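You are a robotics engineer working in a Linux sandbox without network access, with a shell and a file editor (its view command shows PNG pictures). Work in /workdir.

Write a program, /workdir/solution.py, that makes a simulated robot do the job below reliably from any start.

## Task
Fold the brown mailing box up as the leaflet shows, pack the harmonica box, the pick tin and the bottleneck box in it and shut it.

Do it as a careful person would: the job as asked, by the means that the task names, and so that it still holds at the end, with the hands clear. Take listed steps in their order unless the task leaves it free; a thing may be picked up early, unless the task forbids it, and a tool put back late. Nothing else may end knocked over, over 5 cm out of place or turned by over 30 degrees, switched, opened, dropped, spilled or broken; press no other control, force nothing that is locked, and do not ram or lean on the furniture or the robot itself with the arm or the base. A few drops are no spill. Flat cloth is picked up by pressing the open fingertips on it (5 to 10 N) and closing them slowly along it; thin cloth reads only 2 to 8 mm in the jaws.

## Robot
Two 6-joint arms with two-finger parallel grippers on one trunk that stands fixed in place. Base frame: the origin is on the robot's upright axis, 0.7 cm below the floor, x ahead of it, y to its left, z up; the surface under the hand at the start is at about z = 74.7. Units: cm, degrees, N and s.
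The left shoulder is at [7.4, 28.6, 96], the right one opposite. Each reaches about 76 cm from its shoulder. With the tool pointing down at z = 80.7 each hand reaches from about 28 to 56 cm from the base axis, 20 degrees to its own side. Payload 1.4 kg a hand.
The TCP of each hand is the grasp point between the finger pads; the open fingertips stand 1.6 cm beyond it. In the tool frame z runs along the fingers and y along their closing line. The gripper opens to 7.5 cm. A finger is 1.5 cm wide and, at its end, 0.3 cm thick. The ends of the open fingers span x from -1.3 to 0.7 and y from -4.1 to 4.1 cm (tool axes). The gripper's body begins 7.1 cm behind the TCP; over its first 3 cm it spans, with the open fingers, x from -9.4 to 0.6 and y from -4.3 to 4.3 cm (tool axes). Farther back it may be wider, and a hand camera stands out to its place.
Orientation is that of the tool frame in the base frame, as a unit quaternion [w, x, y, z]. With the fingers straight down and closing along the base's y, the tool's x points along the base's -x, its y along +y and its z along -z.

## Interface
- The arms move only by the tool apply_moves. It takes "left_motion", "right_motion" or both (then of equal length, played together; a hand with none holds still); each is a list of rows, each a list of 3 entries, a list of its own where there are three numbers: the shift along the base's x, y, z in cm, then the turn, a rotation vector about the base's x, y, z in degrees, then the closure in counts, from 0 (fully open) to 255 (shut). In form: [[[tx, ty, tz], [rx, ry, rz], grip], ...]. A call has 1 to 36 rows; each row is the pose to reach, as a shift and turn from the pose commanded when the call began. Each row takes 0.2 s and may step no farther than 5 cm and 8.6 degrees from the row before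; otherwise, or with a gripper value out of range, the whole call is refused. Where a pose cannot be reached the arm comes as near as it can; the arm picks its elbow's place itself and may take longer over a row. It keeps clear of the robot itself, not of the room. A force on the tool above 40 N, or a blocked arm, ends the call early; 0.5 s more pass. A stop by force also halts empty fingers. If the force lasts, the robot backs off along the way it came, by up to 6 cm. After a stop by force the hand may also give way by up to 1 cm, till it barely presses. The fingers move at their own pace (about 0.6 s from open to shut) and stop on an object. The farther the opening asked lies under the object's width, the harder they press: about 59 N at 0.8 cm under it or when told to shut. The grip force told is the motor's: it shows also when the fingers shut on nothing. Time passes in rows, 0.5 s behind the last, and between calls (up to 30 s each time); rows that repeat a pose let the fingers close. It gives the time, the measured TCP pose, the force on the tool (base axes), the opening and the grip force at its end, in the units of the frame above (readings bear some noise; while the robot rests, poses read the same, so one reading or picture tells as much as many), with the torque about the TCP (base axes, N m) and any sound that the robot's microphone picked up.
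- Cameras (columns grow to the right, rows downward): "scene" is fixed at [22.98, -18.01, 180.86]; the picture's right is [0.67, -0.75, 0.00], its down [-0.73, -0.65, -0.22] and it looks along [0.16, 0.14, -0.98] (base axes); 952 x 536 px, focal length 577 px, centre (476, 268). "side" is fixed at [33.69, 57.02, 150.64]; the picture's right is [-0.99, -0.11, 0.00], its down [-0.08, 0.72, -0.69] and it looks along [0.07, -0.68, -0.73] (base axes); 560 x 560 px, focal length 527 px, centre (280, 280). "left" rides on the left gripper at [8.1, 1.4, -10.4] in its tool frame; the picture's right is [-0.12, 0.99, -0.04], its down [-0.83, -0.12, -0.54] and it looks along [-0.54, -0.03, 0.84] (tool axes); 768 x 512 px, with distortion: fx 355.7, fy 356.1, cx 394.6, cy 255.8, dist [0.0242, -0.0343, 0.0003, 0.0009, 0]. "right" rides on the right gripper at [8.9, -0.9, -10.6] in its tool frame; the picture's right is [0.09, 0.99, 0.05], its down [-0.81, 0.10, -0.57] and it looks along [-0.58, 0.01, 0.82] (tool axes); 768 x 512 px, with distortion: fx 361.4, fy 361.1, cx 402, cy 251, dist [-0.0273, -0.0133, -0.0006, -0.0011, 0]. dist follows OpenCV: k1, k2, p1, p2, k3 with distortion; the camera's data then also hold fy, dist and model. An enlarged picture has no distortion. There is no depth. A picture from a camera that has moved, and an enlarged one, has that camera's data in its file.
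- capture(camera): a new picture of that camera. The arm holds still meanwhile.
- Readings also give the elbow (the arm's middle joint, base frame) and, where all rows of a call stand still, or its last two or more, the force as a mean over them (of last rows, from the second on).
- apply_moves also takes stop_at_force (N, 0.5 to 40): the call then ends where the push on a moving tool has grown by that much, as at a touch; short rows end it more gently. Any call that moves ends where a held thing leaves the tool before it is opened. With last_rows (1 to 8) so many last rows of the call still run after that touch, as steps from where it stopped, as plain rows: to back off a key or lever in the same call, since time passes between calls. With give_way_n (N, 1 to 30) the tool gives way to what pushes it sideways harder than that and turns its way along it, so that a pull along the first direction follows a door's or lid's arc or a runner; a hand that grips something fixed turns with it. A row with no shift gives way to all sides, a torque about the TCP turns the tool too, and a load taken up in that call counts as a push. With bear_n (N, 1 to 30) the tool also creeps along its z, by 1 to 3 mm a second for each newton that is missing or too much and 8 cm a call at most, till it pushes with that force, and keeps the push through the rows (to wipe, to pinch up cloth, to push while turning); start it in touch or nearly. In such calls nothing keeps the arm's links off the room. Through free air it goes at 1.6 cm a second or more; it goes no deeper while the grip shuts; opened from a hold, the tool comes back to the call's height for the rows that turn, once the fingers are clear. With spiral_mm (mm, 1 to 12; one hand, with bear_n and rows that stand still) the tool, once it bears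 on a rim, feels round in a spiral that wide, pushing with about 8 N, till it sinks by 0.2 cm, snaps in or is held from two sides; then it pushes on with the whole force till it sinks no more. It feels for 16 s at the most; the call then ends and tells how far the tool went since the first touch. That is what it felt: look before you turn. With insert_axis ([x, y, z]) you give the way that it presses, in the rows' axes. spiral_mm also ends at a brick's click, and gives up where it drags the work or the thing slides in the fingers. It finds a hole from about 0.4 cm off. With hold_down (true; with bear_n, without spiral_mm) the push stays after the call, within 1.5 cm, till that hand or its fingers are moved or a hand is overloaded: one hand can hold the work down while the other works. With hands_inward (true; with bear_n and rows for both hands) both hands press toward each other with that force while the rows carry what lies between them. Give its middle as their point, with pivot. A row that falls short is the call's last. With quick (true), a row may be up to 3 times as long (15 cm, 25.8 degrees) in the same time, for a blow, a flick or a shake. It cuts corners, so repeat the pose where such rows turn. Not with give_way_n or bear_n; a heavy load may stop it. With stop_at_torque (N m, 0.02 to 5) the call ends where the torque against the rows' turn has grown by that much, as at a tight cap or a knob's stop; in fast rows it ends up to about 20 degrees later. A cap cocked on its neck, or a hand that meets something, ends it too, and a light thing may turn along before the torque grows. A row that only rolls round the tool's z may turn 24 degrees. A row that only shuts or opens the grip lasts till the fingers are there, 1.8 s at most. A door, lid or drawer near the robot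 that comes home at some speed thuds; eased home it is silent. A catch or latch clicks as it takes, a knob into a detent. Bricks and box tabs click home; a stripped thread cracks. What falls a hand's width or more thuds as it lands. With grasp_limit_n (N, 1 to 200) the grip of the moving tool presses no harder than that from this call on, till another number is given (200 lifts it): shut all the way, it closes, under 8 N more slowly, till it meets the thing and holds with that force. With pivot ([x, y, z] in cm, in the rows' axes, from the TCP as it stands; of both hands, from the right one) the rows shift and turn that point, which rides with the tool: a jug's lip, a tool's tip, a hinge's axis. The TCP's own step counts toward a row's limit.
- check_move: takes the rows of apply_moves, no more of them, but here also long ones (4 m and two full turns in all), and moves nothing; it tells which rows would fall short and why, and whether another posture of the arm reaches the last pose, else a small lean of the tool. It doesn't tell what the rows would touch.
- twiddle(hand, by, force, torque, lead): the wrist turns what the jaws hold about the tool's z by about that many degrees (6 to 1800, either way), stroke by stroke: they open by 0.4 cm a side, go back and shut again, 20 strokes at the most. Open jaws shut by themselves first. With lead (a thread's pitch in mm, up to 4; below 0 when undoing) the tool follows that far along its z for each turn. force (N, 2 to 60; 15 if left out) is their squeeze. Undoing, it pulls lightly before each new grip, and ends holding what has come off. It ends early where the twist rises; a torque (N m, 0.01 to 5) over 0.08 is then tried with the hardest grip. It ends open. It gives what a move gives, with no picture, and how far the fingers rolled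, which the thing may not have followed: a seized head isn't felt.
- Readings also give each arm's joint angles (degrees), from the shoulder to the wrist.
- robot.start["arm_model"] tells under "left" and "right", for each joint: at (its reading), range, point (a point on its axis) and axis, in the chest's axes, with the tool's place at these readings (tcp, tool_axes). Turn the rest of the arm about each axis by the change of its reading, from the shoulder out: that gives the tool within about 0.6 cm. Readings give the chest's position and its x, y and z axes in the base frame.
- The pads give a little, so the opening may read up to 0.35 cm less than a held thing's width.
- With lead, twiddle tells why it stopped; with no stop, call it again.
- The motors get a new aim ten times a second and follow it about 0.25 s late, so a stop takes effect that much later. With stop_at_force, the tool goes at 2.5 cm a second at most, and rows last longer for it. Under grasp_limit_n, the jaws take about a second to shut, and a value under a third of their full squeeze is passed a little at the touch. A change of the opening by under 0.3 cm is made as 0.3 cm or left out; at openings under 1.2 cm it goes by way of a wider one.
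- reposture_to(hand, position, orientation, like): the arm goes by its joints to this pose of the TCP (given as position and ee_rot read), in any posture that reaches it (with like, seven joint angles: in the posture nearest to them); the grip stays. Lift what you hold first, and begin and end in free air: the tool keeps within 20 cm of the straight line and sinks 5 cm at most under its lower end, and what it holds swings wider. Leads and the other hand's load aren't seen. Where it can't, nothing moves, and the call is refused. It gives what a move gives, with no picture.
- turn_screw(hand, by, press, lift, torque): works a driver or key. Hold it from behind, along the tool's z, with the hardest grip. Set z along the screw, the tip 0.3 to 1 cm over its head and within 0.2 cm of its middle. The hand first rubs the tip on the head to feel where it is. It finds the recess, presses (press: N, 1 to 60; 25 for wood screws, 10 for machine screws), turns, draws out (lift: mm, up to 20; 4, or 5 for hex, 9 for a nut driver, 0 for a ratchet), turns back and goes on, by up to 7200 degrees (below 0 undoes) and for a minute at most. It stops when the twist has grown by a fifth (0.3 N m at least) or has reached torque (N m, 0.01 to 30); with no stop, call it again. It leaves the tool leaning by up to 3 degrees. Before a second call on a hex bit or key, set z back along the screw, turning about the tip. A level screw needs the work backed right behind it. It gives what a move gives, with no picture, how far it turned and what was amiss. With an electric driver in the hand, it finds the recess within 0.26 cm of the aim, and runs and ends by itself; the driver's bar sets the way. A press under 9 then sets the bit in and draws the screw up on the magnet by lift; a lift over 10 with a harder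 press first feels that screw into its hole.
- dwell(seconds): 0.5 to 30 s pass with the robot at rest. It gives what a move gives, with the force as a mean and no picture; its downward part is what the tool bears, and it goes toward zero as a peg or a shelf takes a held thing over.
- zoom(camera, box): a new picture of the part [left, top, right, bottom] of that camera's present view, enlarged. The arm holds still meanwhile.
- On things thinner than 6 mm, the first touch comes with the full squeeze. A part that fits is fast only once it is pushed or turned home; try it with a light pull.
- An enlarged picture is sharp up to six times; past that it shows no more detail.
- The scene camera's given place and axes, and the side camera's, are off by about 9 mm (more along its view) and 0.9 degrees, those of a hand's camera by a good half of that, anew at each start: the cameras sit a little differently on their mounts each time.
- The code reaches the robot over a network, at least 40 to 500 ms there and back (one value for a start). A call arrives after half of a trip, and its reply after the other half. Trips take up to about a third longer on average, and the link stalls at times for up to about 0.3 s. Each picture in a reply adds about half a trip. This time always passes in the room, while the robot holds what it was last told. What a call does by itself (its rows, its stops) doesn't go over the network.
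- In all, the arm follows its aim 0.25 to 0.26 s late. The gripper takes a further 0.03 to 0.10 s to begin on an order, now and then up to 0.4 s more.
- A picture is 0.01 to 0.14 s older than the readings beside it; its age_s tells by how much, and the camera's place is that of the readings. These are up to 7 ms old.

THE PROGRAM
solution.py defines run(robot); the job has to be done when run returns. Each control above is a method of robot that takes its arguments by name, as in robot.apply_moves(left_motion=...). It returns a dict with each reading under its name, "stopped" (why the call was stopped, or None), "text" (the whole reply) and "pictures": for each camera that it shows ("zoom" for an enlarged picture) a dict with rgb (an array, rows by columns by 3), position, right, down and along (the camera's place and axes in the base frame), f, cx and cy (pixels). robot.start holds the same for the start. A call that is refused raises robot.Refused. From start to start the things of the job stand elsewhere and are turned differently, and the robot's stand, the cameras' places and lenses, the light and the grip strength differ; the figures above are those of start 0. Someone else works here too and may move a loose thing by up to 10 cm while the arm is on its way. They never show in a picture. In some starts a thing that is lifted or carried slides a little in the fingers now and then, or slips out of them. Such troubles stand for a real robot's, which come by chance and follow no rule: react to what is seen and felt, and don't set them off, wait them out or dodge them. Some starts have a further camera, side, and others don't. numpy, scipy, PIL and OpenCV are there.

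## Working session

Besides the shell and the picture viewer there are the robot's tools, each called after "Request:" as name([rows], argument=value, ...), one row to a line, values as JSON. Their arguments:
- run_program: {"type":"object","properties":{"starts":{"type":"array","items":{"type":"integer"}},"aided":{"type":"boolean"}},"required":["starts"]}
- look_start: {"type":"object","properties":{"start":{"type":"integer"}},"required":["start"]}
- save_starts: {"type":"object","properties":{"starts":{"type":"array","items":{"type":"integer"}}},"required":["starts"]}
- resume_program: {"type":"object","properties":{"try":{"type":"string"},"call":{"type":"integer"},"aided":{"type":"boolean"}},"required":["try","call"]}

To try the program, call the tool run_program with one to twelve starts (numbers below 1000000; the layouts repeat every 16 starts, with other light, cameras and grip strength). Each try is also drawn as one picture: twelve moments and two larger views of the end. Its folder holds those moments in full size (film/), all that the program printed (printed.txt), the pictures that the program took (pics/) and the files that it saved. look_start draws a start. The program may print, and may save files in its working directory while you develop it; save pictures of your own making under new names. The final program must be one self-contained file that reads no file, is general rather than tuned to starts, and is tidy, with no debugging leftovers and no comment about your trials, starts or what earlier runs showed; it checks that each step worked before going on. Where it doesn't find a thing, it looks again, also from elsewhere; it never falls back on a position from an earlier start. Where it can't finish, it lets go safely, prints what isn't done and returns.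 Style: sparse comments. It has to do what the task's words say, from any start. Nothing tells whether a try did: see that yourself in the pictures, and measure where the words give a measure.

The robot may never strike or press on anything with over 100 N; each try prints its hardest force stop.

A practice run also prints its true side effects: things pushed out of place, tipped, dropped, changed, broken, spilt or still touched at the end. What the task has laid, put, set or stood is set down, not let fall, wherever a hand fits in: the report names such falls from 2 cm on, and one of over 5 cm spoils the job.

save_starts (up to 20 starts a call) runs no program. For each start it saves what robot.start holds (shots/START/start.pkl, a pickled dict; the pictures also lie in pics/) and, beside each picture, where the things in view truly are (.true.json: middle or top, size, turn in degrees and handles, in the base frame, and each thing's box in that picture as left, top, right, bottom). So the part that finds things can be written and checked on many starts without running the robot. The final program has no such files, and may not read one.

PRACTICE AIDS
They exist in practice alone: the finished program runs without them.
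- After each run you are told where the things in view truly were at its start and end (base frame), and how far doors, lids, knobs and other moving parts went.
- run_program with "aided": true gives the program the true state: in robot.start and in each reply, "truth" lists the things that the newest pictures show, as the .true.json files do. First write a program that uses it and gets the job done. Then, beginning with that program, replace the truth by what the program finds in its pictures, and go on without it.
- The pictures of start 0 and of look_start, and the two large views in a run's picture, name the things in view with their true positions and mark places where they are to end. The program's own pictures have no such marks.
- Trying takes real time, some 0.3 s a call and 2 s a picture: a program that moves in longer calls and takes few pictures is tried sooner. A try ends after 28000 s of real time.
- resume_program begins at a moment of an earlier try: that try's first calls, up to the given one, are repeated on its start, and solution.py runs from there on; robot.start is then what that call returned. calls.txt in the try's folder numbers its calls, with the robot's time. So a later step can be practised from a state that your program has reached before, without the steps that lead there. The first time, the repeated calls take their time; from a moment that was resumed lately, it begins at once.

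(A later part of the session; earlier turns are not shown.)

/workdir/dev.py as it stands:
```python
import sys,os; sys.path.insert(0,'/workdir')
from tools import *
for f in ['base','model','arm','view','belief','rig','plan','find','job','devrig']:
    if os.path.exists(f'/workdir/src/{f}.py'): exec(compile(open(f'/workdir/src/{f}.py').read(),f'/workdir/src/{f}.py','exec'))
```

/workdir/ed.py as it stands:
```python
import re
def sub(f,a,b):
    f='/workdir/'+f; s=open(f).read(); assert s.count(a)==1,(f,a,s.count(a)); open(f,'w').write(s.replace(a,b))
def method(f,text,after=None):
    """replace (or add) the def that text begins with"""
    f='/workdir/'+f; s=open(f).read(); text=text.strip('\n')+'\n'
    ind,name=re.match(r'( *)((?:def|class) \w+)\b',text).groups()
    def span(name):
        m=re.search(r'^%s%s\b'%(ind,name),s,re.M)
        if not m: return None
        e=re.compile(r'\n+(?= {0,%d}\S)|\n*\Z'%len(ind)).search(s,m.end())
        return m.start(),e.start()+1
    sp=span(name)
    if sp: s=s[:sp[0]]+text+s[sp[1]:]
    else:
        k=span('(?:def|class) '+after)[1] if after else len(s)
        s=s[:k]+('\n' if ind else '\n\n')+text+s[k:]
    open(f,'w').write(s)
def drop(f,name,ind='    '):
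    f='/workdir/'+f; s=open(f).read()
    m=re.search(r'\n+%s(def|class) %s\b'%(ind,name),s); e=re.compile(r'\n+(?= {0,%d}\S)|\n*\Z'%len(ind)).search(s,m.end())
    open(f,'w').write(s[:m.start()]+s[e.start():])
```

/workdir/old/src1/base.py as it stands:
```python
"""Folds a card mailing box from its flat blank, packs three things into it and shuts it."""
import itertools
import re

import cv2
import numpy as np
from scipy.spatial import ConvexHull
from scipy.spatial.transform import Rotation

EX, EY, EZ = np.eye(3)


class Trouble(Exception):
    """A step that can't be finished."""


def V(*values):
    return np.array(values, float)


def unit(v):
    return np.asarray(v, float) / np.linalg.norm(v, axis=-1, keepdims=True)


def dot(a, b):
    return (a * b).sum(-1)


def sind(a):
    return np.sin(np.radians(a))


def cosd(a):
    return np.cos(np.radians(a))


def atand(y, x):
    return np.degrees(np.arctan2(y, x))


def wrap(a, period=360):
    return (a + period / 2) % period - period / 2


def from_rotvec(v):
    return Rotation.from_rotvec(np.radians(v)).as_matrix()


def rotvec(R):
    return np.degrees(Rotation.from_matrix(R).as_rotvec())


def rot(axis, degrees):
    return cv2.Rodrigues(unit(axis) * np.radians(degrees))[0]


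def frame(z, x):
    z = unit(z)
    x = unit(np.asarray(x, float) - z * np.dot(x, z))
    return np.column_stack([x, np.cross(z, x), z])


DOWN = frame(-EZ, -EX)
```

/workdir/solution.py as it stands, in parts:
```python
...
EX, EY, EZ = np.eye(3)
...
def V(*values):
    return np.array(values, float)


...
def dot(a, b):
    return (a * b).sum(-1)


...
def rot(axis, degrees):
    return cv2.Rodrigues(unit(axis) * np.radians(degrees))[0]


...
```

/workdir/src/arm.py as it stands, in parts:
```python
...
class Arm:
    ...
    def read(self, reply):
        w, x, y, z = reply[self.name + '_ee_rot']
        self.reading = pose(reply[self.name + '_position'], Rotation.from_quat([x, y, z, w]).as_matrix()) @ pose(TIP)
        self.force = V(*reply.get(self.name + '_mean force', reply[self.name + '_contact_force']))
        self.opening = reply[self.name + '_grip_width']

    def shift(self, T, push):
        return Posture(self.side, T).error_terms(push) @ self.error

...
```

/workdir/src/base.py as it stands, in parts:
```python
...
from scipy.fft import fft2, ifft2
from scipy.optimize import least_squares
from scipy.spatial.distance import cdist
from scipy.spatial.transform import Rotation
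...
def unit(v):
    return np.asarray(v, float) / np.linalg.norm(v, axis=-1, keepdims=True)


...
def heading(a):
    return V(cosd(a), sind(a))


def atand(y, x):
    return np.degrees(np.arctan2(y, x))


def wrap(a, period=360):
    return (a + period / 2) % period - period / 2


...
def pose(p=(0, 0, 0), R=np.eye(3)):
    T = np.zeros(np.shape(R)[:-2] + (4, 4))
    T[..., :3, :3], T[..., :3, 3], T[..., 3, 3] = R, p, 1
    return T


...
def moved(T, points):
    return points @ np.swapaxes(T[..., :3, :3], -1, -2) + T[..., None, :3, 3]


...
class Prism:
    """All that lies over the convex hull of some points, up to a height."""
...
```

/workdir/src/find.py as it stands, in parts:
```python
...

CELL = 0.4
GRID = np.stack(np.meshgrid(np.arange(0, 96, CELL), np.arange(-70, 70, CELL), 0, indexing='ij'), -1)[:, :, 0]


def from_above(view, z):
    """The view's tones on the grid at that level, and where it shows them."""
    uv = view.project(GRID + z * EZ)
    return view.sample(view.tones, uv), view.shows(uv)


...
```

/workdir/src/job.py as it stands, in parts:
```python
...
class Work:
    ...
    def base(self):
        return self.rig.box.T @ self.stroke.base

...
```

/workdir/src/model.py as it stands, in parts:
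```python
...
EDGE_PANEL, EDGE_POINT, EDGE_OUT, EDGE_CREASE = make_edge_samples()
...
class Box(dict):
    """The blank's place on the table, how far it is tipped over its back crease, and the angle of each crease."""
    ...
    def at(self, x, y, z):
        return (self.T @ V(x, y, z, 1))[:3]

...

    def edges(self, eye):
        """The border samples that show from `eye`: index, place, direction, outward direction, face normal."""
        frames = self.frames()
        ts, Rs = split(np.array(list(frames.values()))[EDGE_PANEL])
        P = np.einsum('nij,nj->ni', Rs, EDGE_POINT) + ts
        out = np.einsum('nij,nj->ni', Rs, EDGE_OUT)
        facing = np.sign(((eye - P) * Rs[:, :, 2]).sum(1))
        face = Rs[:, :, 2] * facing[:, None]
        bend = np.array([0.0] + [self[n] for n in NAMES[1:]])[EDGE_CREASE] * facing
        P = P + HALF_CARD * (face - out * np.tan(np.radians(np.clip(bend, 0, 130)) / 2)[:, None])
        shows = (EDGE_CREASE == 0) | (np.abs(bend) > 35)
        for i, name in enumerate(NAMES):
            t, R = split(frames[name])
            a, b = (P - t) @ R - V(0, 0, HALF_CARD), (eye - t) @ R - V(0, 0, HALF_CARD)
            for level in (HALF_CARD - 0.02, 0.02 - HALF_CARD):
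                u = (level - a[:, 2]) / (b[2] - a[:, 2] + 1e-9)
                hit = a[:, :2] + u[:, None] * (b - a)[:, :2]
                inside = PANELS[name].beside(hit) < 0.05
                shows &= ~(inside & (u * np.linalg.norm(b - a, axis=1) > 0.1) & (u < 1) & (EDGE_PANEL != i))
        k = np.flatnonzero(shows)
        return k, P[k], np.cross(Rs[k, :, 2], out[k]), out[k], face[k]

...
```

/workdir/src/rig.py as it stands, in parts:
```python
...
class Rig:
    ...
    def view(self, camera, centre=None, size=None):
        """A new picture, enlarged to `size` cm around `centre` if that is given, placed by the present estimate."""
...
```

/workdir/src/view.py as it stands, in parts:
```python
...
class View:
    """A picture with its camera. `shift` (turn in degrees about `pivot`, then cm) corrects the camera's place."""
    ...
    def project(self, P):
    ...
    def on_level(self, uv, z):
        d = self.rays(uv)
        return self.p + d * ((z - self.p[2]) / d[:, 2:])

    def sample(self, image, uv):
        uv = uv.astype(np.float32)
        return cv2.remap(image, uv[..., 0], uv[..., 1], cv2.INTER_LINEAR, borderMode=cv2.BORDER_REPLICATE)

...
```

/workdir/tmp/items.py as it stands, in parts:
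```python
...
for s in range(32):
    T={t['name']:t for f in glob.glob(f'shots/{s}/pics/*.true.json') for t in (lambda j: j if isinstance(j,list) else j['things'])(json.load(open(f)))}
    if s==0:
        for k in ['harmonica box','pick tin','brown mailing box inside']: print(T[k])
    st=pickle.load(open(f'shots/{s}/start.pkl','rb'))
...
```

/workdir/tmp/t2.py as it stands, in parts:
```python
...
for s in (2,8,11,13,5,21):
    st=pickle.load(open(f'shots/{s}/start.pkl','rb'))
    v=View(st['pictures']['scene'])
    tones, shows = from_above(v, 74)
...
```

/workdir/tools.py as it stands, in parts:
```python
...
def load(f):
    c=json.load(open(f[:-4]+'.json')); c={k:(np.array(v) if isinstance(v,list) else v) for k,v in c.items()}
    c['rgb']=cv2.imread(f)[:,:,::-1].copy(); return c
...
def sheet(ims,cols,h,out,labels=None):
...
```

View /workdir/tmp/v.png

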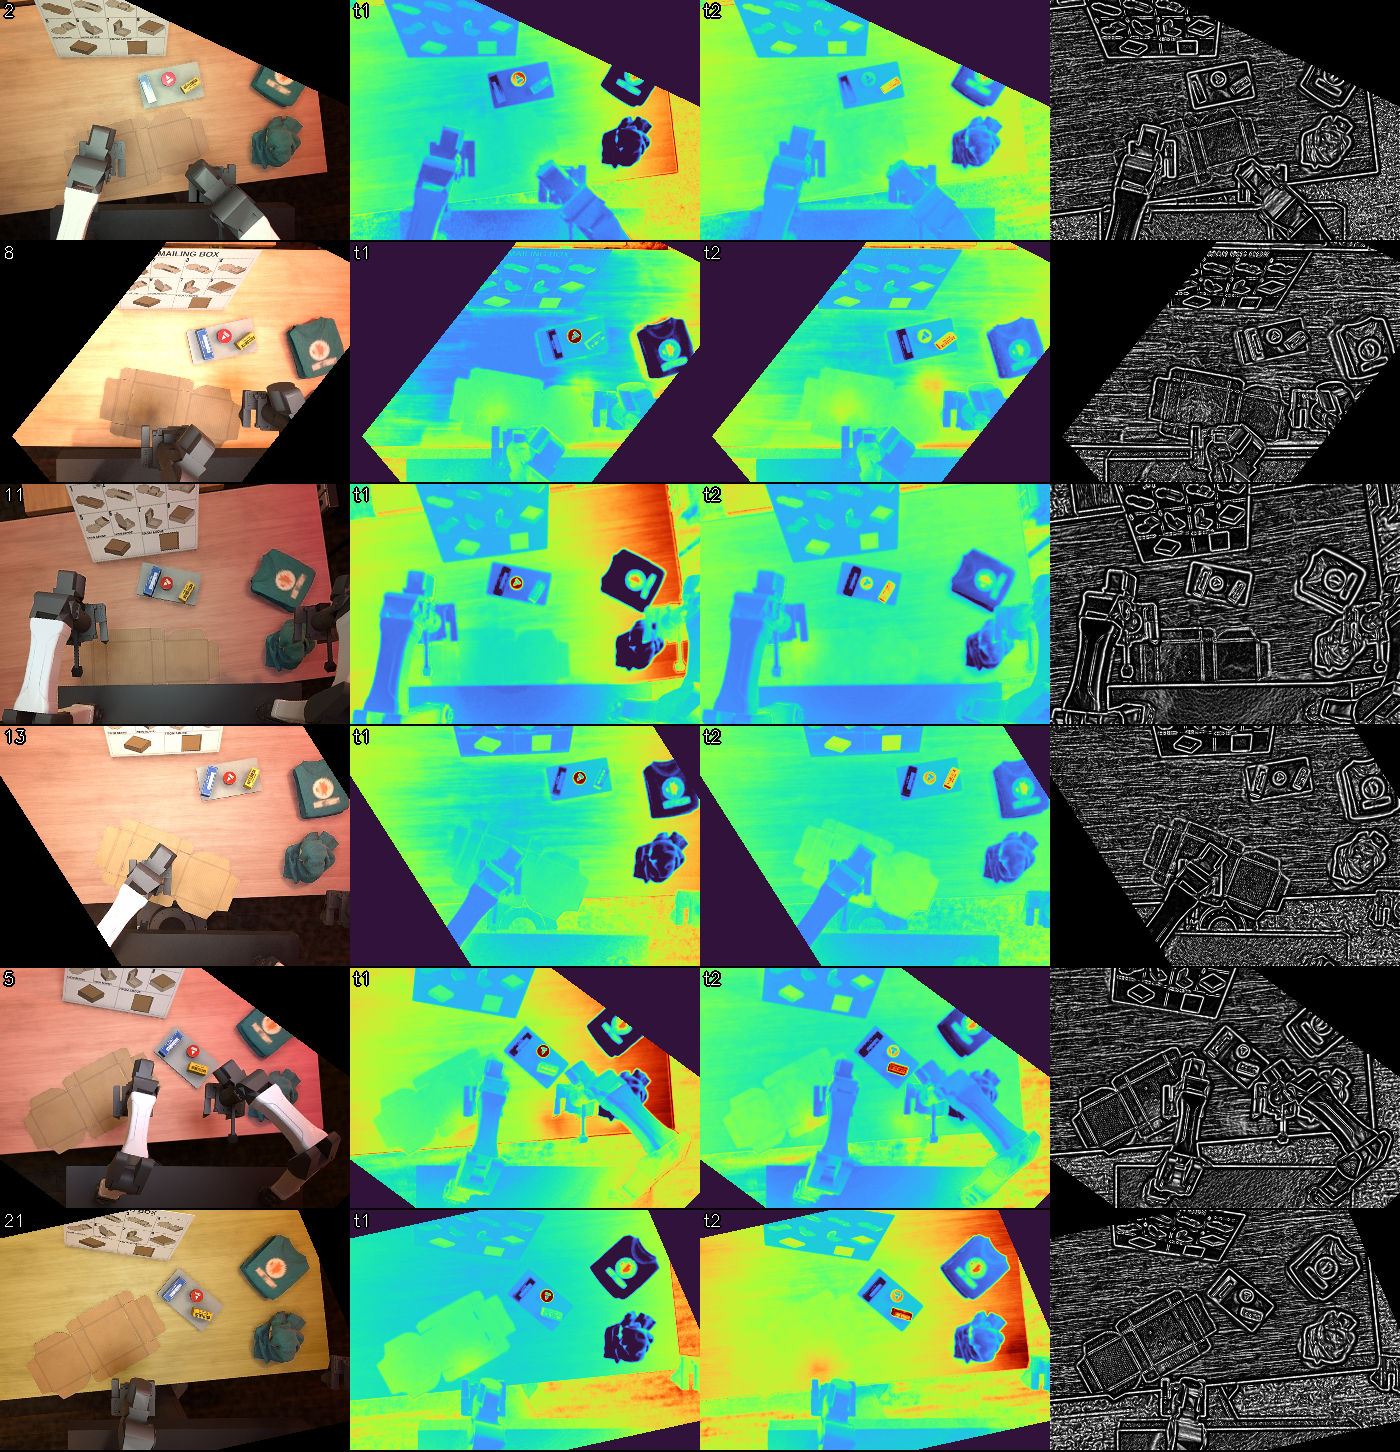

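```bash
cd /workdir && cat > tmp/e.py <<'EOF'
from ed import *
method('src/find.py','''
def search(view, z, shapes, within):
    """For each shape, given as border points and directions: how well the edges match it at best, and after which shift."""
    tones, shows = from_above(view, z)
    down, across = np.gradient(tones, axis=(0, 1))
    edges = ((down + 1j * across) ** 2).sum(-1)
    edges *= (shows & grown(like_wood(tones, shows), 2)) / (cv2.dilate(np.abs(edges), np.ones((5, 5))) + 0.025 ** 2)
    waves = np.stack(np.meshgrid(*map(np.fft.fftfreq, shows.shape), indexing='ij'), -1)
    edges = fft2(edges) * (np.exp(-15 * dot(waves, waves)) - np.exp(-300 * dot(waves, waves)))
    shifts = waves.reshape(-1, 2) * shows.shape * CELL
    for P, along in shapes:
        here, on = (view.on_level(view.project(Q), z) for Q in (P, P + 0.1 * along))
        template, way = np.zeros(shows.shape, complex), (on - here) @ [10, 10j, 0]
        np.add.at(template, tuple((np.rint((here - GRID[0, 0]) / CELL).astype(int)[:, :2] % shows.shape).T), way ** 2 / (abs(way) + 0.01))
        match = ifft2(edges * fft2(template).conj()).real.ravel() * (norm(shifts, axis=1) < within)
        yield match.max(), shifts[match.argmax()]
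''')
method('src/find.py','''
def grown(mask, cells):
    return cv2.dilate(np.uint8(mask), cv2.getStructuringElement(cv2.MORPH_ELLIPSE, (2 * cells + 1,) * 2)) > 0
''',after='from_above')
method('src/find.py','''
def like_wood(tones, shows):
    """Where the picture is bright and warm, as the table and the card are."""
    return shows & (tones[..., 0] > np.percentile(tones[shows, 0], 70) - 0.7) & (tones[..., 1] + tones[..., 2] > 0.3)
''',after='grown')
EOF
./py tmp/e.py; cat > tmp/t1.py <<'EOF'
from dev import *
import time
for s in range(32):
    st=pickle.load(open(f'shots/{s}/start.pkl','rb'))
    T={t['name']:t for f in glob.glob(f'shots/{s}/pics/*.true.json') for t in json.load(open(f))['things']}
    b=T['brown mailing box']; out=[]
    for cam,cre in (('scene',0),('scene',1),('side',1)):
        v=View(st['pictures'][cam]); t=time.time(); A=np.arange(0,360,2)
        boxes=[Box(x=38,y=12,z=74,yaw=a) for a in A]
        k=(EDGE_CREASE==0)|(EDGE_CREASE==EDGE_PANEL)
        r=list(search(v,74,[(moved(B.T,EDGE_POINT[k]),np.cross(EZ,EDGE_OUT[k])@B.T[:3,:3].T) if cre else B.edges(v.p)[1:3] for B in boxes],30))
        sc=np.array([a for a,_ in r]); i=sc.argmax()
        far=np.abs(wrap(A-b['yaw']))>10
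        d=V(38,12)+r[i][1]-b['centre'][:2]
        out.append('| %s %2.0f/%2.0f'%('BAD' if far[i] or norm(d)>6 else '%.1f'%norm(d),sc[~far].max(),sc[far].max()))
    print('%2d'%s,*out,end='\n' if s%2 else '      ')
EOF
./py tmp/t1.py
```

```text
 0 | 2.5 17/16 | 1.5 25/24 | 1.8 30/27       1 | BAD 19/19 | 5.4 38/33 | 3.4 35/31
 2 | BAD 17/16 | BAD 26/27 | 2.9 28/25       3 | 3.6 27/24 | 3.6 50/39 | 3.5 42/31
 4 | BAD 23/18 | BAD 40/31 | 2.4 41/34       5 | BAD 18/19 | 3.4 31/27 | 2.3 47/39
 6 | 5.5 21/17 | 5.5 39/30 | 4.5 36/32       7 | 3.2 24/23 | 2.7 42/35 | 2.5 39/35
 8 | 2.8 20/18 | 2.8 35/28 | BAD 28/27       9 | 3.2 23/20 | 2.0 41/37 | 3.5 38/33
10 | 1.3 21/18 | 1.8 33/28 | 3.1 36/31      11 | 1.5 21/21 | 1.2 43/39 | 2.6 44/39
12 | 3.3 24/21 | 3.3 46/38 | 2.0 45/38      13 | 4.5 19/17 | 2.5 35/24 | 2.6 40/31
14 | BAD 20/20 | 1.3 40/33 | 2.3 46/38      15 | 4.1 25/25 | 4.1 47/38 | 2.8 51/42
16 | 3.5 19/16 | 3.2 35/27 | 2.4 38/29      17 | 3.7 17/16 | 4.3 29/25 | 4.2 34/30
18 | BAD 20/21 | 3.6 35/32 | BAD 36/29      19 | 3.4 22/21 | 4.1 41/37 | 3.2 45/32
20 | 3.2 20/20 | 4.5 35/32 | 3.7 43/36      21 | 3.3 22/18 | 3.1 42/33 | 3.1 41/32
22 | 3.2 17/15 | 1.9 29/26 | 3.3 35/24      23 | 4.2 21/20 | BAD 33/35 | 4.0 42/41
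24 | BAD 19/19 | 4.0 30/28 | BAD 27/27      25 | 3.3 19/17 | 3.3 32/27 | 3.7 34/30
26 | 3.2 20/18 | 2.8 38/27 | 4.1 38/30      27 | 5.3 21/21 | 5.2 39/35 | 0.7 42/37
28 | 0.9 19/19 | 2.0 34/30 | 1.9 44/35      29 | 3.5 18/15 | 3.0 32/22 | 3.7 38/31
30 | 4.0 17/17 | 1.8 31/27 | 2.2 40/33      31 | 2.1 21/20 | BAD 32/35 | 3.3 44/34
```

```bash
cd /workdir && cat > tmp/t1.py <<'EOF'
from dev import *
import time,inspect
src=open('src/find.py').read()
D=[]
for s in range(32):
    st=pickle.load(open(f'shots/{s}/start.pkl','rb'))
    T={t['name']:t for f in glob.glob(f'shots/{s}/pics/*.true.json') for t in json.load(open(f))['things']}
    D.append((View(st['pictures']['scene']),T['brown mailing box']))
for a,b_,fl,dil,cw in ((15,300,.025,5,1),(40,300,.025,5,1),(40,300,.045,5,1),(40,1000,.045,5,1),(40,300,.045,9,1),(80,600,.045,7,1),(40,300,.07,7,1),(40,300,.045,7,0)):
    exec(src.replace('-15 *','-%d *'%a).replace('-300 *','-%d *'%b_).replace('0.025',str(fl)).replace('(5, 5)',str((dil,dil))))
    R=[]
    for v,b in D:
        A=np.arange(0,360,3)
        boxes=[Box(x=38,y=12,z=74,yaw=a) for a in A]
        k=(EDGE_CREASE==0)|((EDGE_CREASE==EDGE_PANEL)&(cw>0))
        r=list(search(v,74,[(moved(B.T,EDGE_POINT[k]),np.cross(EZ,EDGE_OUT[k])@B.T[:3,:3].T) for B in boxes],30))
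        sc=np.array([a for a,_ in r]); d=norm(V(38,12)+np.array([a for _,a in r])-b['centre'][:2],axis=1)
        far=(np.abs(wrap(A-b['yaw']))>10)|(d>8)
        R.append(sc[~far].max(initial=0)/sc[far].max())
    print(a,b_,fl,dil,cw,np.sort(R)[:6],'%.2f'%np.median(R))
EOF
./py tmp/t1.py
```

```text
15 300 0.025 5 1 [0.66 0.94 0.95 1.02 1.03 1.03] 1.17
40 300 0.025 5 1 [0.92 0.95 1.04 1.08 1.09 1.09] 1.21
40 300 0.045 5 1 [0.   0.95 0.99 1.01 1.02 1.04] 1.23
40 1000 0.045 5 1 [0.   0.91 0.93 0.95 0.98 0.99] 1.11
40 300 0.045 9 1 [0.   0.73 0.89 0.91 0.98 1.05] 1.19
80 600 0.045 7 1 [0.   0.86 0.94 0.95 1.01 1.02] 1.16
40 300 0.07 7 1 [0.   0.67 0.78 0.87 0.91 0.92] 1.14
40 300 0.045 7 0 [0.   0.76 0.86 0.86 0.86 0.91] 1.10
```

```bash
cd /workdir && cat > tmp/e.py <<'EOF'
from ed import *
sub('src/find.py','-15 *','-40 *')
sub('src/model.py',"def edges(self, eye):","def edges(self, eye, flat_creases=False):")
sub('src/model.py',"shows = (EDGE_CREASE == 0) | (np.abs(bend) > 35)","shows = (EDGE_CREASE == 0) | (np.abs(bend) > 35) | (EDGE_CREASE == EDGE_PANEL) & flat_creases")
method('src/find.py','''
def from_above(view, grid):
    """The view's tones at the grid's points, and which of them it shows."""
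    uv = view.project(grid)
    return view.sample(view.tones, uv), view.shows(uv)
''')
sub('src/find.py',"from_above(view, z)\n","from_above(view, GRID + z * EZ)\n")
sub('src/find.py',"""CELL = 0.4
GRID = np.stack(np.meshgrid(np.arange(0, 96, CELL), np.arange(-70, 70, CELL), 0, indexing='ij'), -1)[:, :, 0]
""","""def level_grid(xs, ys, cell):
    return np.stack(np.meshgrid(np.arange(*xs, cell), np.arange(*ys, cell), 0, indexing='ij'), -1)[:, :, 0]


CELL = 0.4
GRID, PATCH = level_grid((0, 96), (-70, 70), CELL), level_grid((-10, 10), (-10, 10), 0.1)
""")
drop('src/find.py','grown','')
method('src/find.py','''
def morphed(image, how, cells):
    return cv2.morphologyEx(np.float32(image), how, cv2.getStructuringElement(cv2.MORPH_ELLIPSE, (2 * cells + 1,) * 2))


def blobs(mask, least):
    """A mask's connected parts, the largest first."""
    _, labels, stats, _ = cv2.connectedComponentsWithStats(np.uint8(mask))
    areas = stats[:, cv2.CC_STAT_AREA]
    return [labels == i for i in np.argsort(-areas) if i and areas[i] >= least]
''',after='from_above')
sub('src/find.py',"(shows & grown(like_wood(tones, shows), 2))","shows * morphed(like_wood(tones, shows), cv2.MORPH_DILATE, 2)")
open('src/find.py','a').write('''

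class Item:
    """A thing to pack, told by its colour. `T` is at the middle of its foot, with x along it."""

    def __init__(self, name, size, colour):
        self.name, self.usual, self.colour, self.round = name, V(*size), V(0, *colour), size[0] == size[1]
        self.size, self.T = self.usual, None

    def corners(self, T, size):
        ring = heading(np.arange(0, 360, 30)).T if self.round else list(itertools.product((-1, 1), repeat=2))
        return moved(T, np.array([(x / 2, y / 2, z) for x, y in ring for z in (0, 1)]) * size)

    @property
    def prism(self):
        return Prism(self.corners(self.T, self.size), self.T[2, 3] + self.size[2])

    def spots(self, view, z, allowed):
        """The places where a small patch of this colour stands out most."""
        tones, shows = from_above(view, GRID + (z + 2) * EZ)
        likeness = morphed(tones @ self.colour, cv2.MORPH_CLOSE, 2)
        likeness = morphed(likeness - morphed(likeness, cv2.MORPH_OPEN, 11), cv2.MORPH_OPEN, 2) + 0.3 * likeness
        likeness = np.where(shows & allowed, cv2.GaussianBlur(likeness, (0, 0), 3), -9)
        for _ in range(4):
            spot = GRID.reshape(-1, 3)[likeness.argmax()]
            likeness[norm(GRID - spot, axis=-1) < 7] = -9
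            yield spot

    def outline(self, view, near):
        """The points of the coloured patch around that place, on its level, and which of them border on what is hidden."""
        tones, shows = from_above(view, PATCH + near)
        likeness, distance = tones @ self.colour, norm(PATCH, axis=-1)
        inside, around = shows & (distance < 2.5), shows & (distance > 4) & (distance < 6)
        for share in (85, 70):
            if min(inside.sum(), around.sum()) < 200:
                return None
            mask = shows & (likeness > 0.5 * np.percentile(likeness[inside], share) + 0.5 * np.median(likeness[around]))
            parts = blobs(morphed(morphed(mask, cv2.MORPH_OPEN, 1), cv2.MORPH_CLOSE, 4), 200)
            inside = max(parts, key=lambda part: part[distance < 3].sum(), default=distance < 0)
            around = shows & (morphed(inside, cv2.MORPH_DILATE, 14) > morphed(inside, cv2.MORPH_DILATE, 7))
        return (PATCH[inside] + near, morphed(~shows, cv2.MORPH_DILATE, 2)[inside] > 0) if inside.any() else None

    def fit(self, view, near):
        """Takes the place and size from the outline near that place of its foot, if it is this thing's."""
        def spans(values):
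            corners = self.corners(pose((*values[:2], near[2]), rot(EZ, values[2])), values[3:])
            return (view.on_level(view.project(corners), level) @ ways).max(0)

        def misses(values):
            return np.r_[(spans(values) - reaches.max(0)) * np.where(cut, 0.1, 1), 3 * (values[3:] / self.usual - 1)]
        level, ways = near[2] + 1.5, np.vstack([heading(np.arange(0, 360, 10)), np.zeros(36)])
        found = self.outline(view, near + 1.5 * EZ)
        found = found and self.outline(view, found[0].mean(0))
        if not found:
            return False
        reaches = found[0] @ ways
        cut = found[1][reaches.argmax(0)]
        best = min((least_squares(misses, V(*found[0].mean(0)[:2], yaw, *self.usual), loss='soft_l1', f_scale=0.2, x_scale='jac')
                    for yaw in (10, 70, 130)[:1 if self.round else 3]), key=lambda result: result.cost)
        self.cost = best.cost
        if best.cost > 1.2 or cut.mean() > 0.5:
            return False
        self.T, self.size = pose((*best.x[:2], near[2]), rot(EZ, best.x[2])), best.x[3:]
        return True


def things_to_pack():
    return [Item('harmonica box', (11, 3.45, 2.5), (-0.3, -1)), Item('pick tin', (5.25, 5.25, 2.2), (1, -0.3)),
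            Item('bottleneck box', (7.2, 3, 3), (-0.6, 1))]
''')
EOF
./py tmp/e.py; cat > tmp/t3.py <<'EOF'
from dev import *
import time
ims=[];lab=[]
for s in range(32):
    st=pickle.load(open(f'shots/{s}/start.pkl','rb'))
    T={t['name']:t for f in glob.glob(f'shots/{s}/pics/*.true.json') for t in json.load(open(f))['things']}
    v=View(st['pictures']['scene']); out=[]; t=time.time(); E=[]
    z=T['brown mailing box']['centre'][2]-.15
    tones,shows=from_above(v,GRID+z*EZ)
    allowed=(GRID[...,0]>20)&(GRID[...,1]>-45)&(GRID[...,0]<82)
    for it in things_to_pack():
        b=T[it.name]; c=V(*b['centre'])
        S=list(it.spots(v,z,allowed)); rank=[i for i,p in enumerate(S) if norm((p-c)[:2])<8.5]
        ok=rank and it.fit(v,S[rank[0]]+EZ*(z+.9)); cost=getattr(it,'cost',9)
        if ok:
            E.append((it.T[:3,3]-c)[:2]); out.append('r%d c%.2f y%+2.0f %s'%(rank[0],cost,0 if it.round else wrap(atand(it.T[1,0],it.T[0,0])-b['yaw'],180),(it.size-b['size'])[:2].round(1)))
        else: out.append('FAIL %s %.2f'%(rank,cost))
        for i,p in enumerate(S):
            if i not in rank and it.fit(v,p+EZ*z): out.append('FALSE%d@%s'%(i,p[:2].round()))
    print(s,' | '.join(out),'spread %.1f'%np.abs(E-np.mean(E,0)).max())
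print(time.time()-t)
EOF
./py tmp/t3.py
```

```text
0 r0 c0.07 y+1 [-0.4 -0.4] | r0 c0.11 y+0 [-0.3 -0.3] | r0 c0.08 y-0 [-0.3 -0.3] | FALSE2@[ 70. -18.] spread 0.1
1 r2 c0.12 y-2 [-0.3 -0.3] | r0 c0.14 y+0 [-0.6 -0.2] | r0 c0.11 y-0 [-0.4 -0.2] spread 0.2
2 r3 c0.79 y+2 [-5.  -0.2] | r2 c0.08 y+0 [-0.2 -0.1] | FALSE0@[ 65. -43.] | r0 c0.06 y-0 [-0.4 -0.3] | FALSE1@[76. 15.] spread 1.5
3 r0 c0.06 y-1 [-0.5 -0.4] | r0 c0.17 y+0 [-0.5 -0.4] | r0 c0.23 y+1 [-0.5 -0.6] | FALSE1@[73.  5.] spread 0.1
4 FAIL [] 9.00 | r0 c0.03 y+0 [-0.1 -0.2] | r0 c0.20 y+2 [-0.3 -0.5] spread 0.0
5 FAIL [] 9.00 | r0 c0.20 y+0 [-0.4 -1.1] | FALSE1@[ 73. -39.] | r0 c0.15 y-1 [-0.5 -0.5] | FALSE3@[81. 14.] spread 0.1
6 r0 c0.16 y-0 [-0.3 -0.8] | r0 c0.03 y+0 [-0.5 -0.2] | FAIL [] 9.00 | FALSE3@[82. -4.] spread 0.0
7 r2 c0.24 y-2 [-0.5 -0.6] | r0 c0.06 y+0 [-0.7 -0.1] | FALSE1@[ 54. -45.] | r0 c0.64 y+4 [ 3.7 -0.2] spread 1.6
8 r0 c0.15 y-0 [-0.2 -0.7] | r0 c0.08 y+0 [-0.3 -0.8] | r0 c0.06 y+0 [-0.3 -0.3] spread 0.1
9 r2 c0.22 y+0 [-0.8 -0.4] | r0 c0.14 y+0 [-0.7 -0.2] | FALSE2@[ 65. -44.] | r0 c0.28 y+0 [-0.2 -0.8] spread 0.2
10 r0 c0.13 y+1 [-0.6 -0.4] | r0 c0.22 y+0 [-0.3 -0.6] | r0 c0.20 y+2 [-0.6 -0.5] spread 0.2
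11 r0 c0.12 y-0 [-0.6 -0.4] | r0 c0.14 y+0 [-0.7 -0.2] | FALSE1@[ 57. -43.] | r0 c0.06 y-1 [-0.5 -0.3] | FALSE2@[72.  2.] spread 0.2
12 r0 c0.48 y-2 [-0.8 -0.9] | r0 c0.08 y+0 [-0.3 -0.9] | r0 c0.14 y-0 [-0.4 -0.5] spread 0.3
13 r0 c0.12 y+0 [-0.5 -0.4] | r0 c0.31 y+0 [-0.4 -0.4] | r0 c0.07 y+0 [-0.2 -0.1] spread 0.2
14 FAIL [] 9.00 | r0 c0.11 y+0 [-0.7 -0.1] | r0 c0.35 y-2 [-0.3 -0.9] spread 0.1
15 r0 c0.11 y+0 [-0.4 -0.4] | r0 c0.06 y+0 [-0.5 -0.1] | FAIL [0] 1.48 | FALSE2@[73. -3.] spread 0.1
16 r0 c0.10 y+0 [-0.2 -0.4] | r0 c0.10 y+0 [-0.2 -0.8] | r0 c0.05 y+1 [-0.2 -0.3] | FALSE3@[ 71. -16.] spread 0.1
17 r0 c0.17 y-2 [ 0.1 -0.4] | r0 c0.13 y+0 [-0.6 -0.1] | r0 c0.06 y-1 [-0.2 -0.3] | FALSE1@[74.  2.] spread 0.2
18 FAIL [] 9.00 | FAIL [3] 54.41 | FALSE0@[ 63. -42.] | r0 c0.08 y+1 [-0.3 -0.2] | FALSE1@[73. 15.] | FALSE3@[79.  9.] spread 0.0
19 FAIL [] 9.00 | r1 c0.08 y+0 [-0.3 -0.1] | FALSE0@[ 52. -45.] | r0 c0.16 y-1 [-0.4 -0.3] | FALSE1@[70.  6.] spread 0.1
20 r2 c0.25 y+2 [-0.6 -0.7] | r0 c0.08 y+0 [-0.3 -0.9] | FALSE1@[21. 70.] | FAIL [0, 2] 7.69 spread 0.1
21 FAIL [] 9.00 | r0 c0.23 y+0 [-0.3 -0.5] | FALSE1@[ 73. -40.] | FALSE2@[ 66. -38.] | r0 c0.06 y+2 [-0.3 -0.4] spread 0.0
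22 r0 c0.16 y-0 [-0.3 -1. ] | r0 c0.14 y+0 [-0.4 -0.3] | r2 c0.18 y+0 [-0.2 -0.6] | FALSE1@[ 23. -22.] spread 0.1
23 r3 c0.07 y-1 [-0.4 -0.4] | r1 c0.07 y+0 [-0.8 -0.2] | r0 c0.13 y-1 [-0.4 -0.4] | FALSE2@[82.  0.] spread 0.2
24 FAIL [0, 1] 1.42 | r0 c0.16 y+0 [-0.5 -0.6] | r0 c0.22 y-2 [-0.7 -0.4] spread 0.1
25 r1 c0.24 y-1 [-0.7 -0.4] | r0 c0.14 y+0 [-0.8 -0.2] | FALSE3@[ 71. -45.] | r1 c0.25 y-0 [-0.2 -0.6] spread 0.2
26 r0 c0.68 y-2 [-0.8 -0.6] | r0 c0.19 y+0 [-0.3 -0.3] | r0 c0.13 y+0 [-0.4 -0.2] spread 0.1
27 r0 c0.21 y-1 [-0.1 -0.6] | r0 c0.13 y+0 [-0.5 -0.1] | r0 c0.05 y-1 [-0.2 -0.3] | FALSE1@[72.  6.] spread 0.2
28 r0 c0.31 y+2 [-0.9 -0.7] | r0 c0.20 y+0 [-0.5 -0.7] | r0 c0.10 y-0 [-0.5 -0.5] spread 0.2
29 r1 c0.17 y+0 [-0.5 -0.6] | r0 c0.29 y+0 [-0.6 -0.4] | r0 c0.14 y+1 [-0.6 -0.3] spread 0.1
30 r1 c0.23 y+1 [-0.9 -0.5] | r0 c0.21 y+0 [-1.  -0.3] | r0 c0.44 y-1 [-0.3 -1. ] spread 0.2
31 r0 c0.16 y+0 [-0.9 -0.6] | r0 c0.11 y+0 [-0.7 -0.3] | FAIL [] 9.00 | FALSE0@[71. -7.] spread 0.1
7.523266315460205
```

```bash
cd /workdir && cat > tmp/e.py <<'EOF'
from ed import *
method('src/find.py','''
class Item:
    """A thing to pack, told by its colour. `T` is at the middle of its foot, with x along it."""

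    def __init__(self, name, size, colour):
        self.name, self.size, self.colour, self.round = name, V(*size), np.float32([0, *colour]), size[0] == size[1]
        ring = heading(np.arange(0, 360, 30)).T if self.round else itertools.product((-1, 1), repeat=2)
        self.corners = np.array([(x / 2, y / 2, z) for x, y in ring for z in (0, 1)]) * size
        self.T = None

    @property
    def prism(self):
        return Prism(moved(self.T, self.corners), self.T[2, 3] + self.size[2])

    def match(self, view, near, grid, odds=0):
        """How well the colour falls off all round the outline (1: everywhere) at the best pose on the grid, and that pose."""
        level, cell = near[2] + 1.5, norm(grid[0, 1] - grid[0, 0])
        tones, shows = from_above(view, grid * [1, 1, 0] + level * EZ)
        likeness = np.where(shows, cv2.GaussianBlur(tones @ self.colour, (0, 0), 0.2 / cell), np.nan)
        best = -np.inf, None
        for yaw in [0] if self.round else np.arange(0, 180, 22.5 * cell):
            outline = view.on_level(view.project(moved(pose(near, rot(EZ, yaw)), self.corners)), level)
            P, out = border(outline - near, 32)
            inner, outer = ([np.roll(likeness, -k, (0, 1)) for k in np.rint((P + d * out) / cell).astype(int)] for d in (-0.45, 0.45))
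            falls = np.tanh(np.subtract(inner, outer) / 0.35)
            scores = cv2.GaussianBlur(np.nansum(falls, 0) / np.maximum(np.isfinite(falls).sum(0), 24), (0, 0), 0.2 / cell)
            i = np.unravel_index(np.argmax(scores + odds), scores.shape)
            best = max(best, ((scores + odds)[i], pose((*grid[i][:2], near[2]), rot(EZ, yaw))), key=lambda found: found[0])
        return best
''')
method('src/find.py','''
def border(points, count):
    """Evenly spaced points round the convex hull of these, and the outward directions there."""
    hull = cv2.convexHull(np.float32(points[:, :2]))[:, 0]
    hull = np.vstack([hull, hull[:1]])
    ends = np.r_[0, np.cumsum(norm(np.diff(hull, axis=0), axis=1))]
    at = np.linspace(0, ends[-1], 2 * count + 1)[1::2]
    side = np.searchsorted(ends, at) - 1
    along = unit(hull[side + 1] - hull[side])
    return hull[side] + (at - ends[side])[:, None] * along, along[:, ::-1] * [1, -1]
''',after='like_wood')
sub('src/base.py',"from scipy.optimize import least_squares\n","")
EOF
./py tmp/e.py; cat > tmp/t3.py <<'EOF'
from dev import *
import time
for s in range(32):
    st=pickle.load(open(f'shots/{s}/start.pkl','rb'))
    T={t['name']:t for f in glob.glob(f'shots/{s}/pics/*.true.json') for t in json.load(open(f))['things']}
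    v=View(st['pictures']['scene']); out=[]; t=time.time(); E=[]
    z=T['brown mailing box']['centre'][2]-.15
    mid=V(*np.mean([T[it.name]['centre'][:2] for it in things_to_pack()],0),z+.9)
    for it in things_to_pack():
        b=T[it.name]; c=V(*b['centre']); near=norm((GRID-c)[...,:2],axis=-1)<8
        s1,P=it.match(v,mid,GRID,-9.*~near); s0,Q=it.match(v,mid,GRID,-9.*(norm((GRID-P[:3,3])[...,:2],axis=-1)<6))
        s2,P=it.match(v,P[:3,3],PATCH+P[:3,3])
        E.append((P[:3,3]-c)[:2]); out.append('%.2f %.2f y%+2.0f /%.2f@%d,%d'%(s1,s2,0 if it.round else wrap(atand(P[1,0],P[0,0])-b['yaw'],180),s0,*Q[:2,3]))
    print(s,' | '.join(out),'spread %.1f'%np.abs(E-np.mean(E,0)).max())
print(time.time()-t)
EOF
./py tmp/t3.py
```

```text
0 0.75 0.76 y+1 /0.67@41,-64 | 0.94 0.96 y+0 /0.64@52,-66 | 0.82 0.89 y+1 /0.35@45,-57 spread 0.1
1 0.72 0.75 y+0 /0.75@51,-45 | 0.89 0.91 y+0 /0.53@59,-53 | 0.77 0.82 y+0 /0.55@56,-61 spread 0.3
2 0.44 0.43 y+80 /0.65@59,-34 | 0.90 0.94 y+0 /0.46@50,-42 | 0.77 0.80 y-2 /0.29@94,62 spread 3.7
3 0.70 0.74 y-0 /0.49@47,38 | 0.91 0.95 y+0 /0.38@48,46 | 0.81 0.78 y+0 /0.48@92,-2 spread 0.2
4 0.44 0.46 y-64 /0.59@45,-65 | 0.93 0.95 y+0 /0.63@53,-62 | 0.69 0.68 y-1 /0.40@73,-15 spread 3.1
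5 0.68 0.71 y+0 /0.71@42,22 | 0.80 0.81 y+0 /0.60@71,-39 | 0.93 0.95 y-1 /0.38@51,-59 spread 0.1
6 0.71 0.74 y-1 /0.56@28,18 | 0.95 0.97 y+0 /0.37@18,47 | 0.48 0.51 y-1 /0.40@85,-3 spread 0.1
7 0.60 0.62 y-2 /0.70@49,-42 | 0.96 0.97 y+0 /0.60@57,-49 | 0.78 0.85 y-2 /0.64@60,-59 spread 0.2
8 0.67 0.67 y-0 /0.57@44,-53 | 0.95 0.97 y+0 /0.50@52,-55 | 0.76 0.82 y+1 /0.58@94,-14 spread 0.1
9 0.61 0.64 y+1 /0.58@61,-42 | 0.90 0.91 y+0 /0.62@70,-46 | 0.58 0.59 y+1 /0.39@86,25 spread 0.3
10 0.70 0.76 y+0 /0.60@49,-64 | 0.87 0.90 y+0 /0.59@57,-59 | 0.66 0.71 y-1 /0.32@21,-28 spread 0.2
11 0.72 0.77 y+2 /0.55@55,-51 | 0.88 0.93 y+0 /0.60@55,-42 | 0.77 0.82 y-3 /0.40@93,-13 spread 0.2
12 0.78 0.77 y+0 /0.70@58,-64 | 0.96 0.97 y+0 /0.53@67,-66 | 0.89 0.91 y+0 /0.51@24,-63 spread 0.2
13 0.72 0.73 y-1 /0.63@62,-61 | 0.88 0.90 y+0 /0.43@70,-59 | 0.86 0.90 y-1 /0.35@87,14 spread 0.2
14 0.65 0.69 y-2 /0.59@62,-54 | 0.92 0.94 y+0 /0.56@73,-53 | 0.77 0.73 y-1 /0.38@2,56 spread 0.2
15 0.69 0.71 y-2 /0.71@44,-59 | 0.95 0.97 y+0 /0.56@53,-60 | 0.42 0.42 y-5 /0.40@95,-28 spread 0.2
16 0.64 0.63 y+1 /0.58@45,-56 | 0.97 0.98 y+0 /0.55@51,-63 | 0.76 0.82 y+1 /0.37@28,-65 spread 0.1
17 0.74 0.76 y+0 /0.52@31,41 | 0.90 0.91 y+0 /0.44@40,51 | 0.65 0.71 y+0 /0.26@94,-9 spread 0.2
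18 0.40 0.42 y+80 /0.70@56,-38 | 0.25 0.31 y+0 /0.51@62,-43 | 0.53 0.59 y+1 /0.51@73,14 spread 10.9
19 0.31 0.35 y+81 /0.66@43,-41 | 0.81 0.86 y+0 /0.55@50,-46 | 0.65 0.69 y+0 /0.37@21,38 spread 7.4
20 0.70 0.75 y+1 /0.57@54,-67 | 0.95 0.96 y+0 /0.53@52,-59 | 0.82 0.80 y+1 /0.62@14,-51 spread 0.2
21 0.62 0.67 y+0 /0.61@42,-33 | 0.92 0.93 y+0 /0.60@73,-38 | 0.92 0.94 y+1 /0.49@36,-58 spread 0.3
22 0.62 0.65 y-1 /0.56@58,-34 | 0.96 0.97 y+0 /0.58@60,-53 | 0.67 0.74 y+1 /0.58@27,20 spread 0.2
23 0.57 0.63 y+0 /0.67@50,-41 | 0.93 0.95 y+0 /0.55@58,-49 | 0.84 0.88 y+0 /0.41@82,-62 spread 0.2
24 0.54 0.59 y-0 /0.61@46,-62 | 0.96 0.97 y+0 /0.43@54,-58 | 0.87 0.89 y-3 /0.35@94,-32 spread 0.2
25 0.64 0.67 y+1 /0.63@62,-41 | 0.87 0.90 y+0 /0.53@71,-45 | 0.62 0.64 y+1 /0.41@28,36 spread 0.3
26 0.64 0.70 y-2 /0.69@48,-64 | 0.91 0.92 y+0 /0.59@57,-65 | 0.75 0.77 y-1 /0.33@20,-32 spread 0.1
27 0.71 0.74 y-1 /0.47@35,44 | 0.94 0.95 y+0 /0.42@37,53 | 0.86 0.89 y-1 /0.45@94,-6 spread 0.2
28 0.75 0.73 y+0 /0.64@56,-65 | 0.97 0.98 y+0 /0.55@65,-64 | 0.80 0.88 y+0 /0.41@87,67 spread 0.2
29 0.72 0.75 y-1 /0.69@64,-58 | 0.88 0.91 y+0 /0.51@73,-55 | 0.91 0.92 y-1 /0.27@52,-56 spread 0.1
30 0.62 0.70 y+1 /0.61@67,-60 | 0.84 0.89 y+0 /0.56@70,-51 | 0.74 0.73 y+1 /0.42@28,-19 spread 0.3
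31 0.71 0.71 y-2 /0.63@42,-57 | 0.94 0.97 y+0 /0.53@50,-63 | 0.17 0.32 y+6 /0.40@22,-26 spread 8.4
1.6465065479278564
```

```bash
cd /workdir && cat > tmp/t4.py <<'EOF'
from dev import *
ims=[];lab=[]
for s in (2,4,18,19,15,31,6,24):
    st=pickle.load(open(f'shots/{s}/start.pkl','rb'))
    T={t['name']:t for f in glob.glob(f'shots/{s}/pics/*.true.json') for t in json.load(open(f))['things']}
    for cam in ('scene','side'):
        v=View(st['pictures'][cam])
        G=level_grid((-16,16),(-19,19),0.2)+T['pick tin']['centre']; uv=v.project(G)
        ims.append((v.sample(v.rgb,uv)*v.shows(uv)[...,None])[::-1,::-1,::-1].copy()); lab.append('%d %s'%(s,cam))
sheet(ims,8,160,'tmp/v.png',lab)
EOF
./py tmp/t4.py
```

```text
(no output)
```

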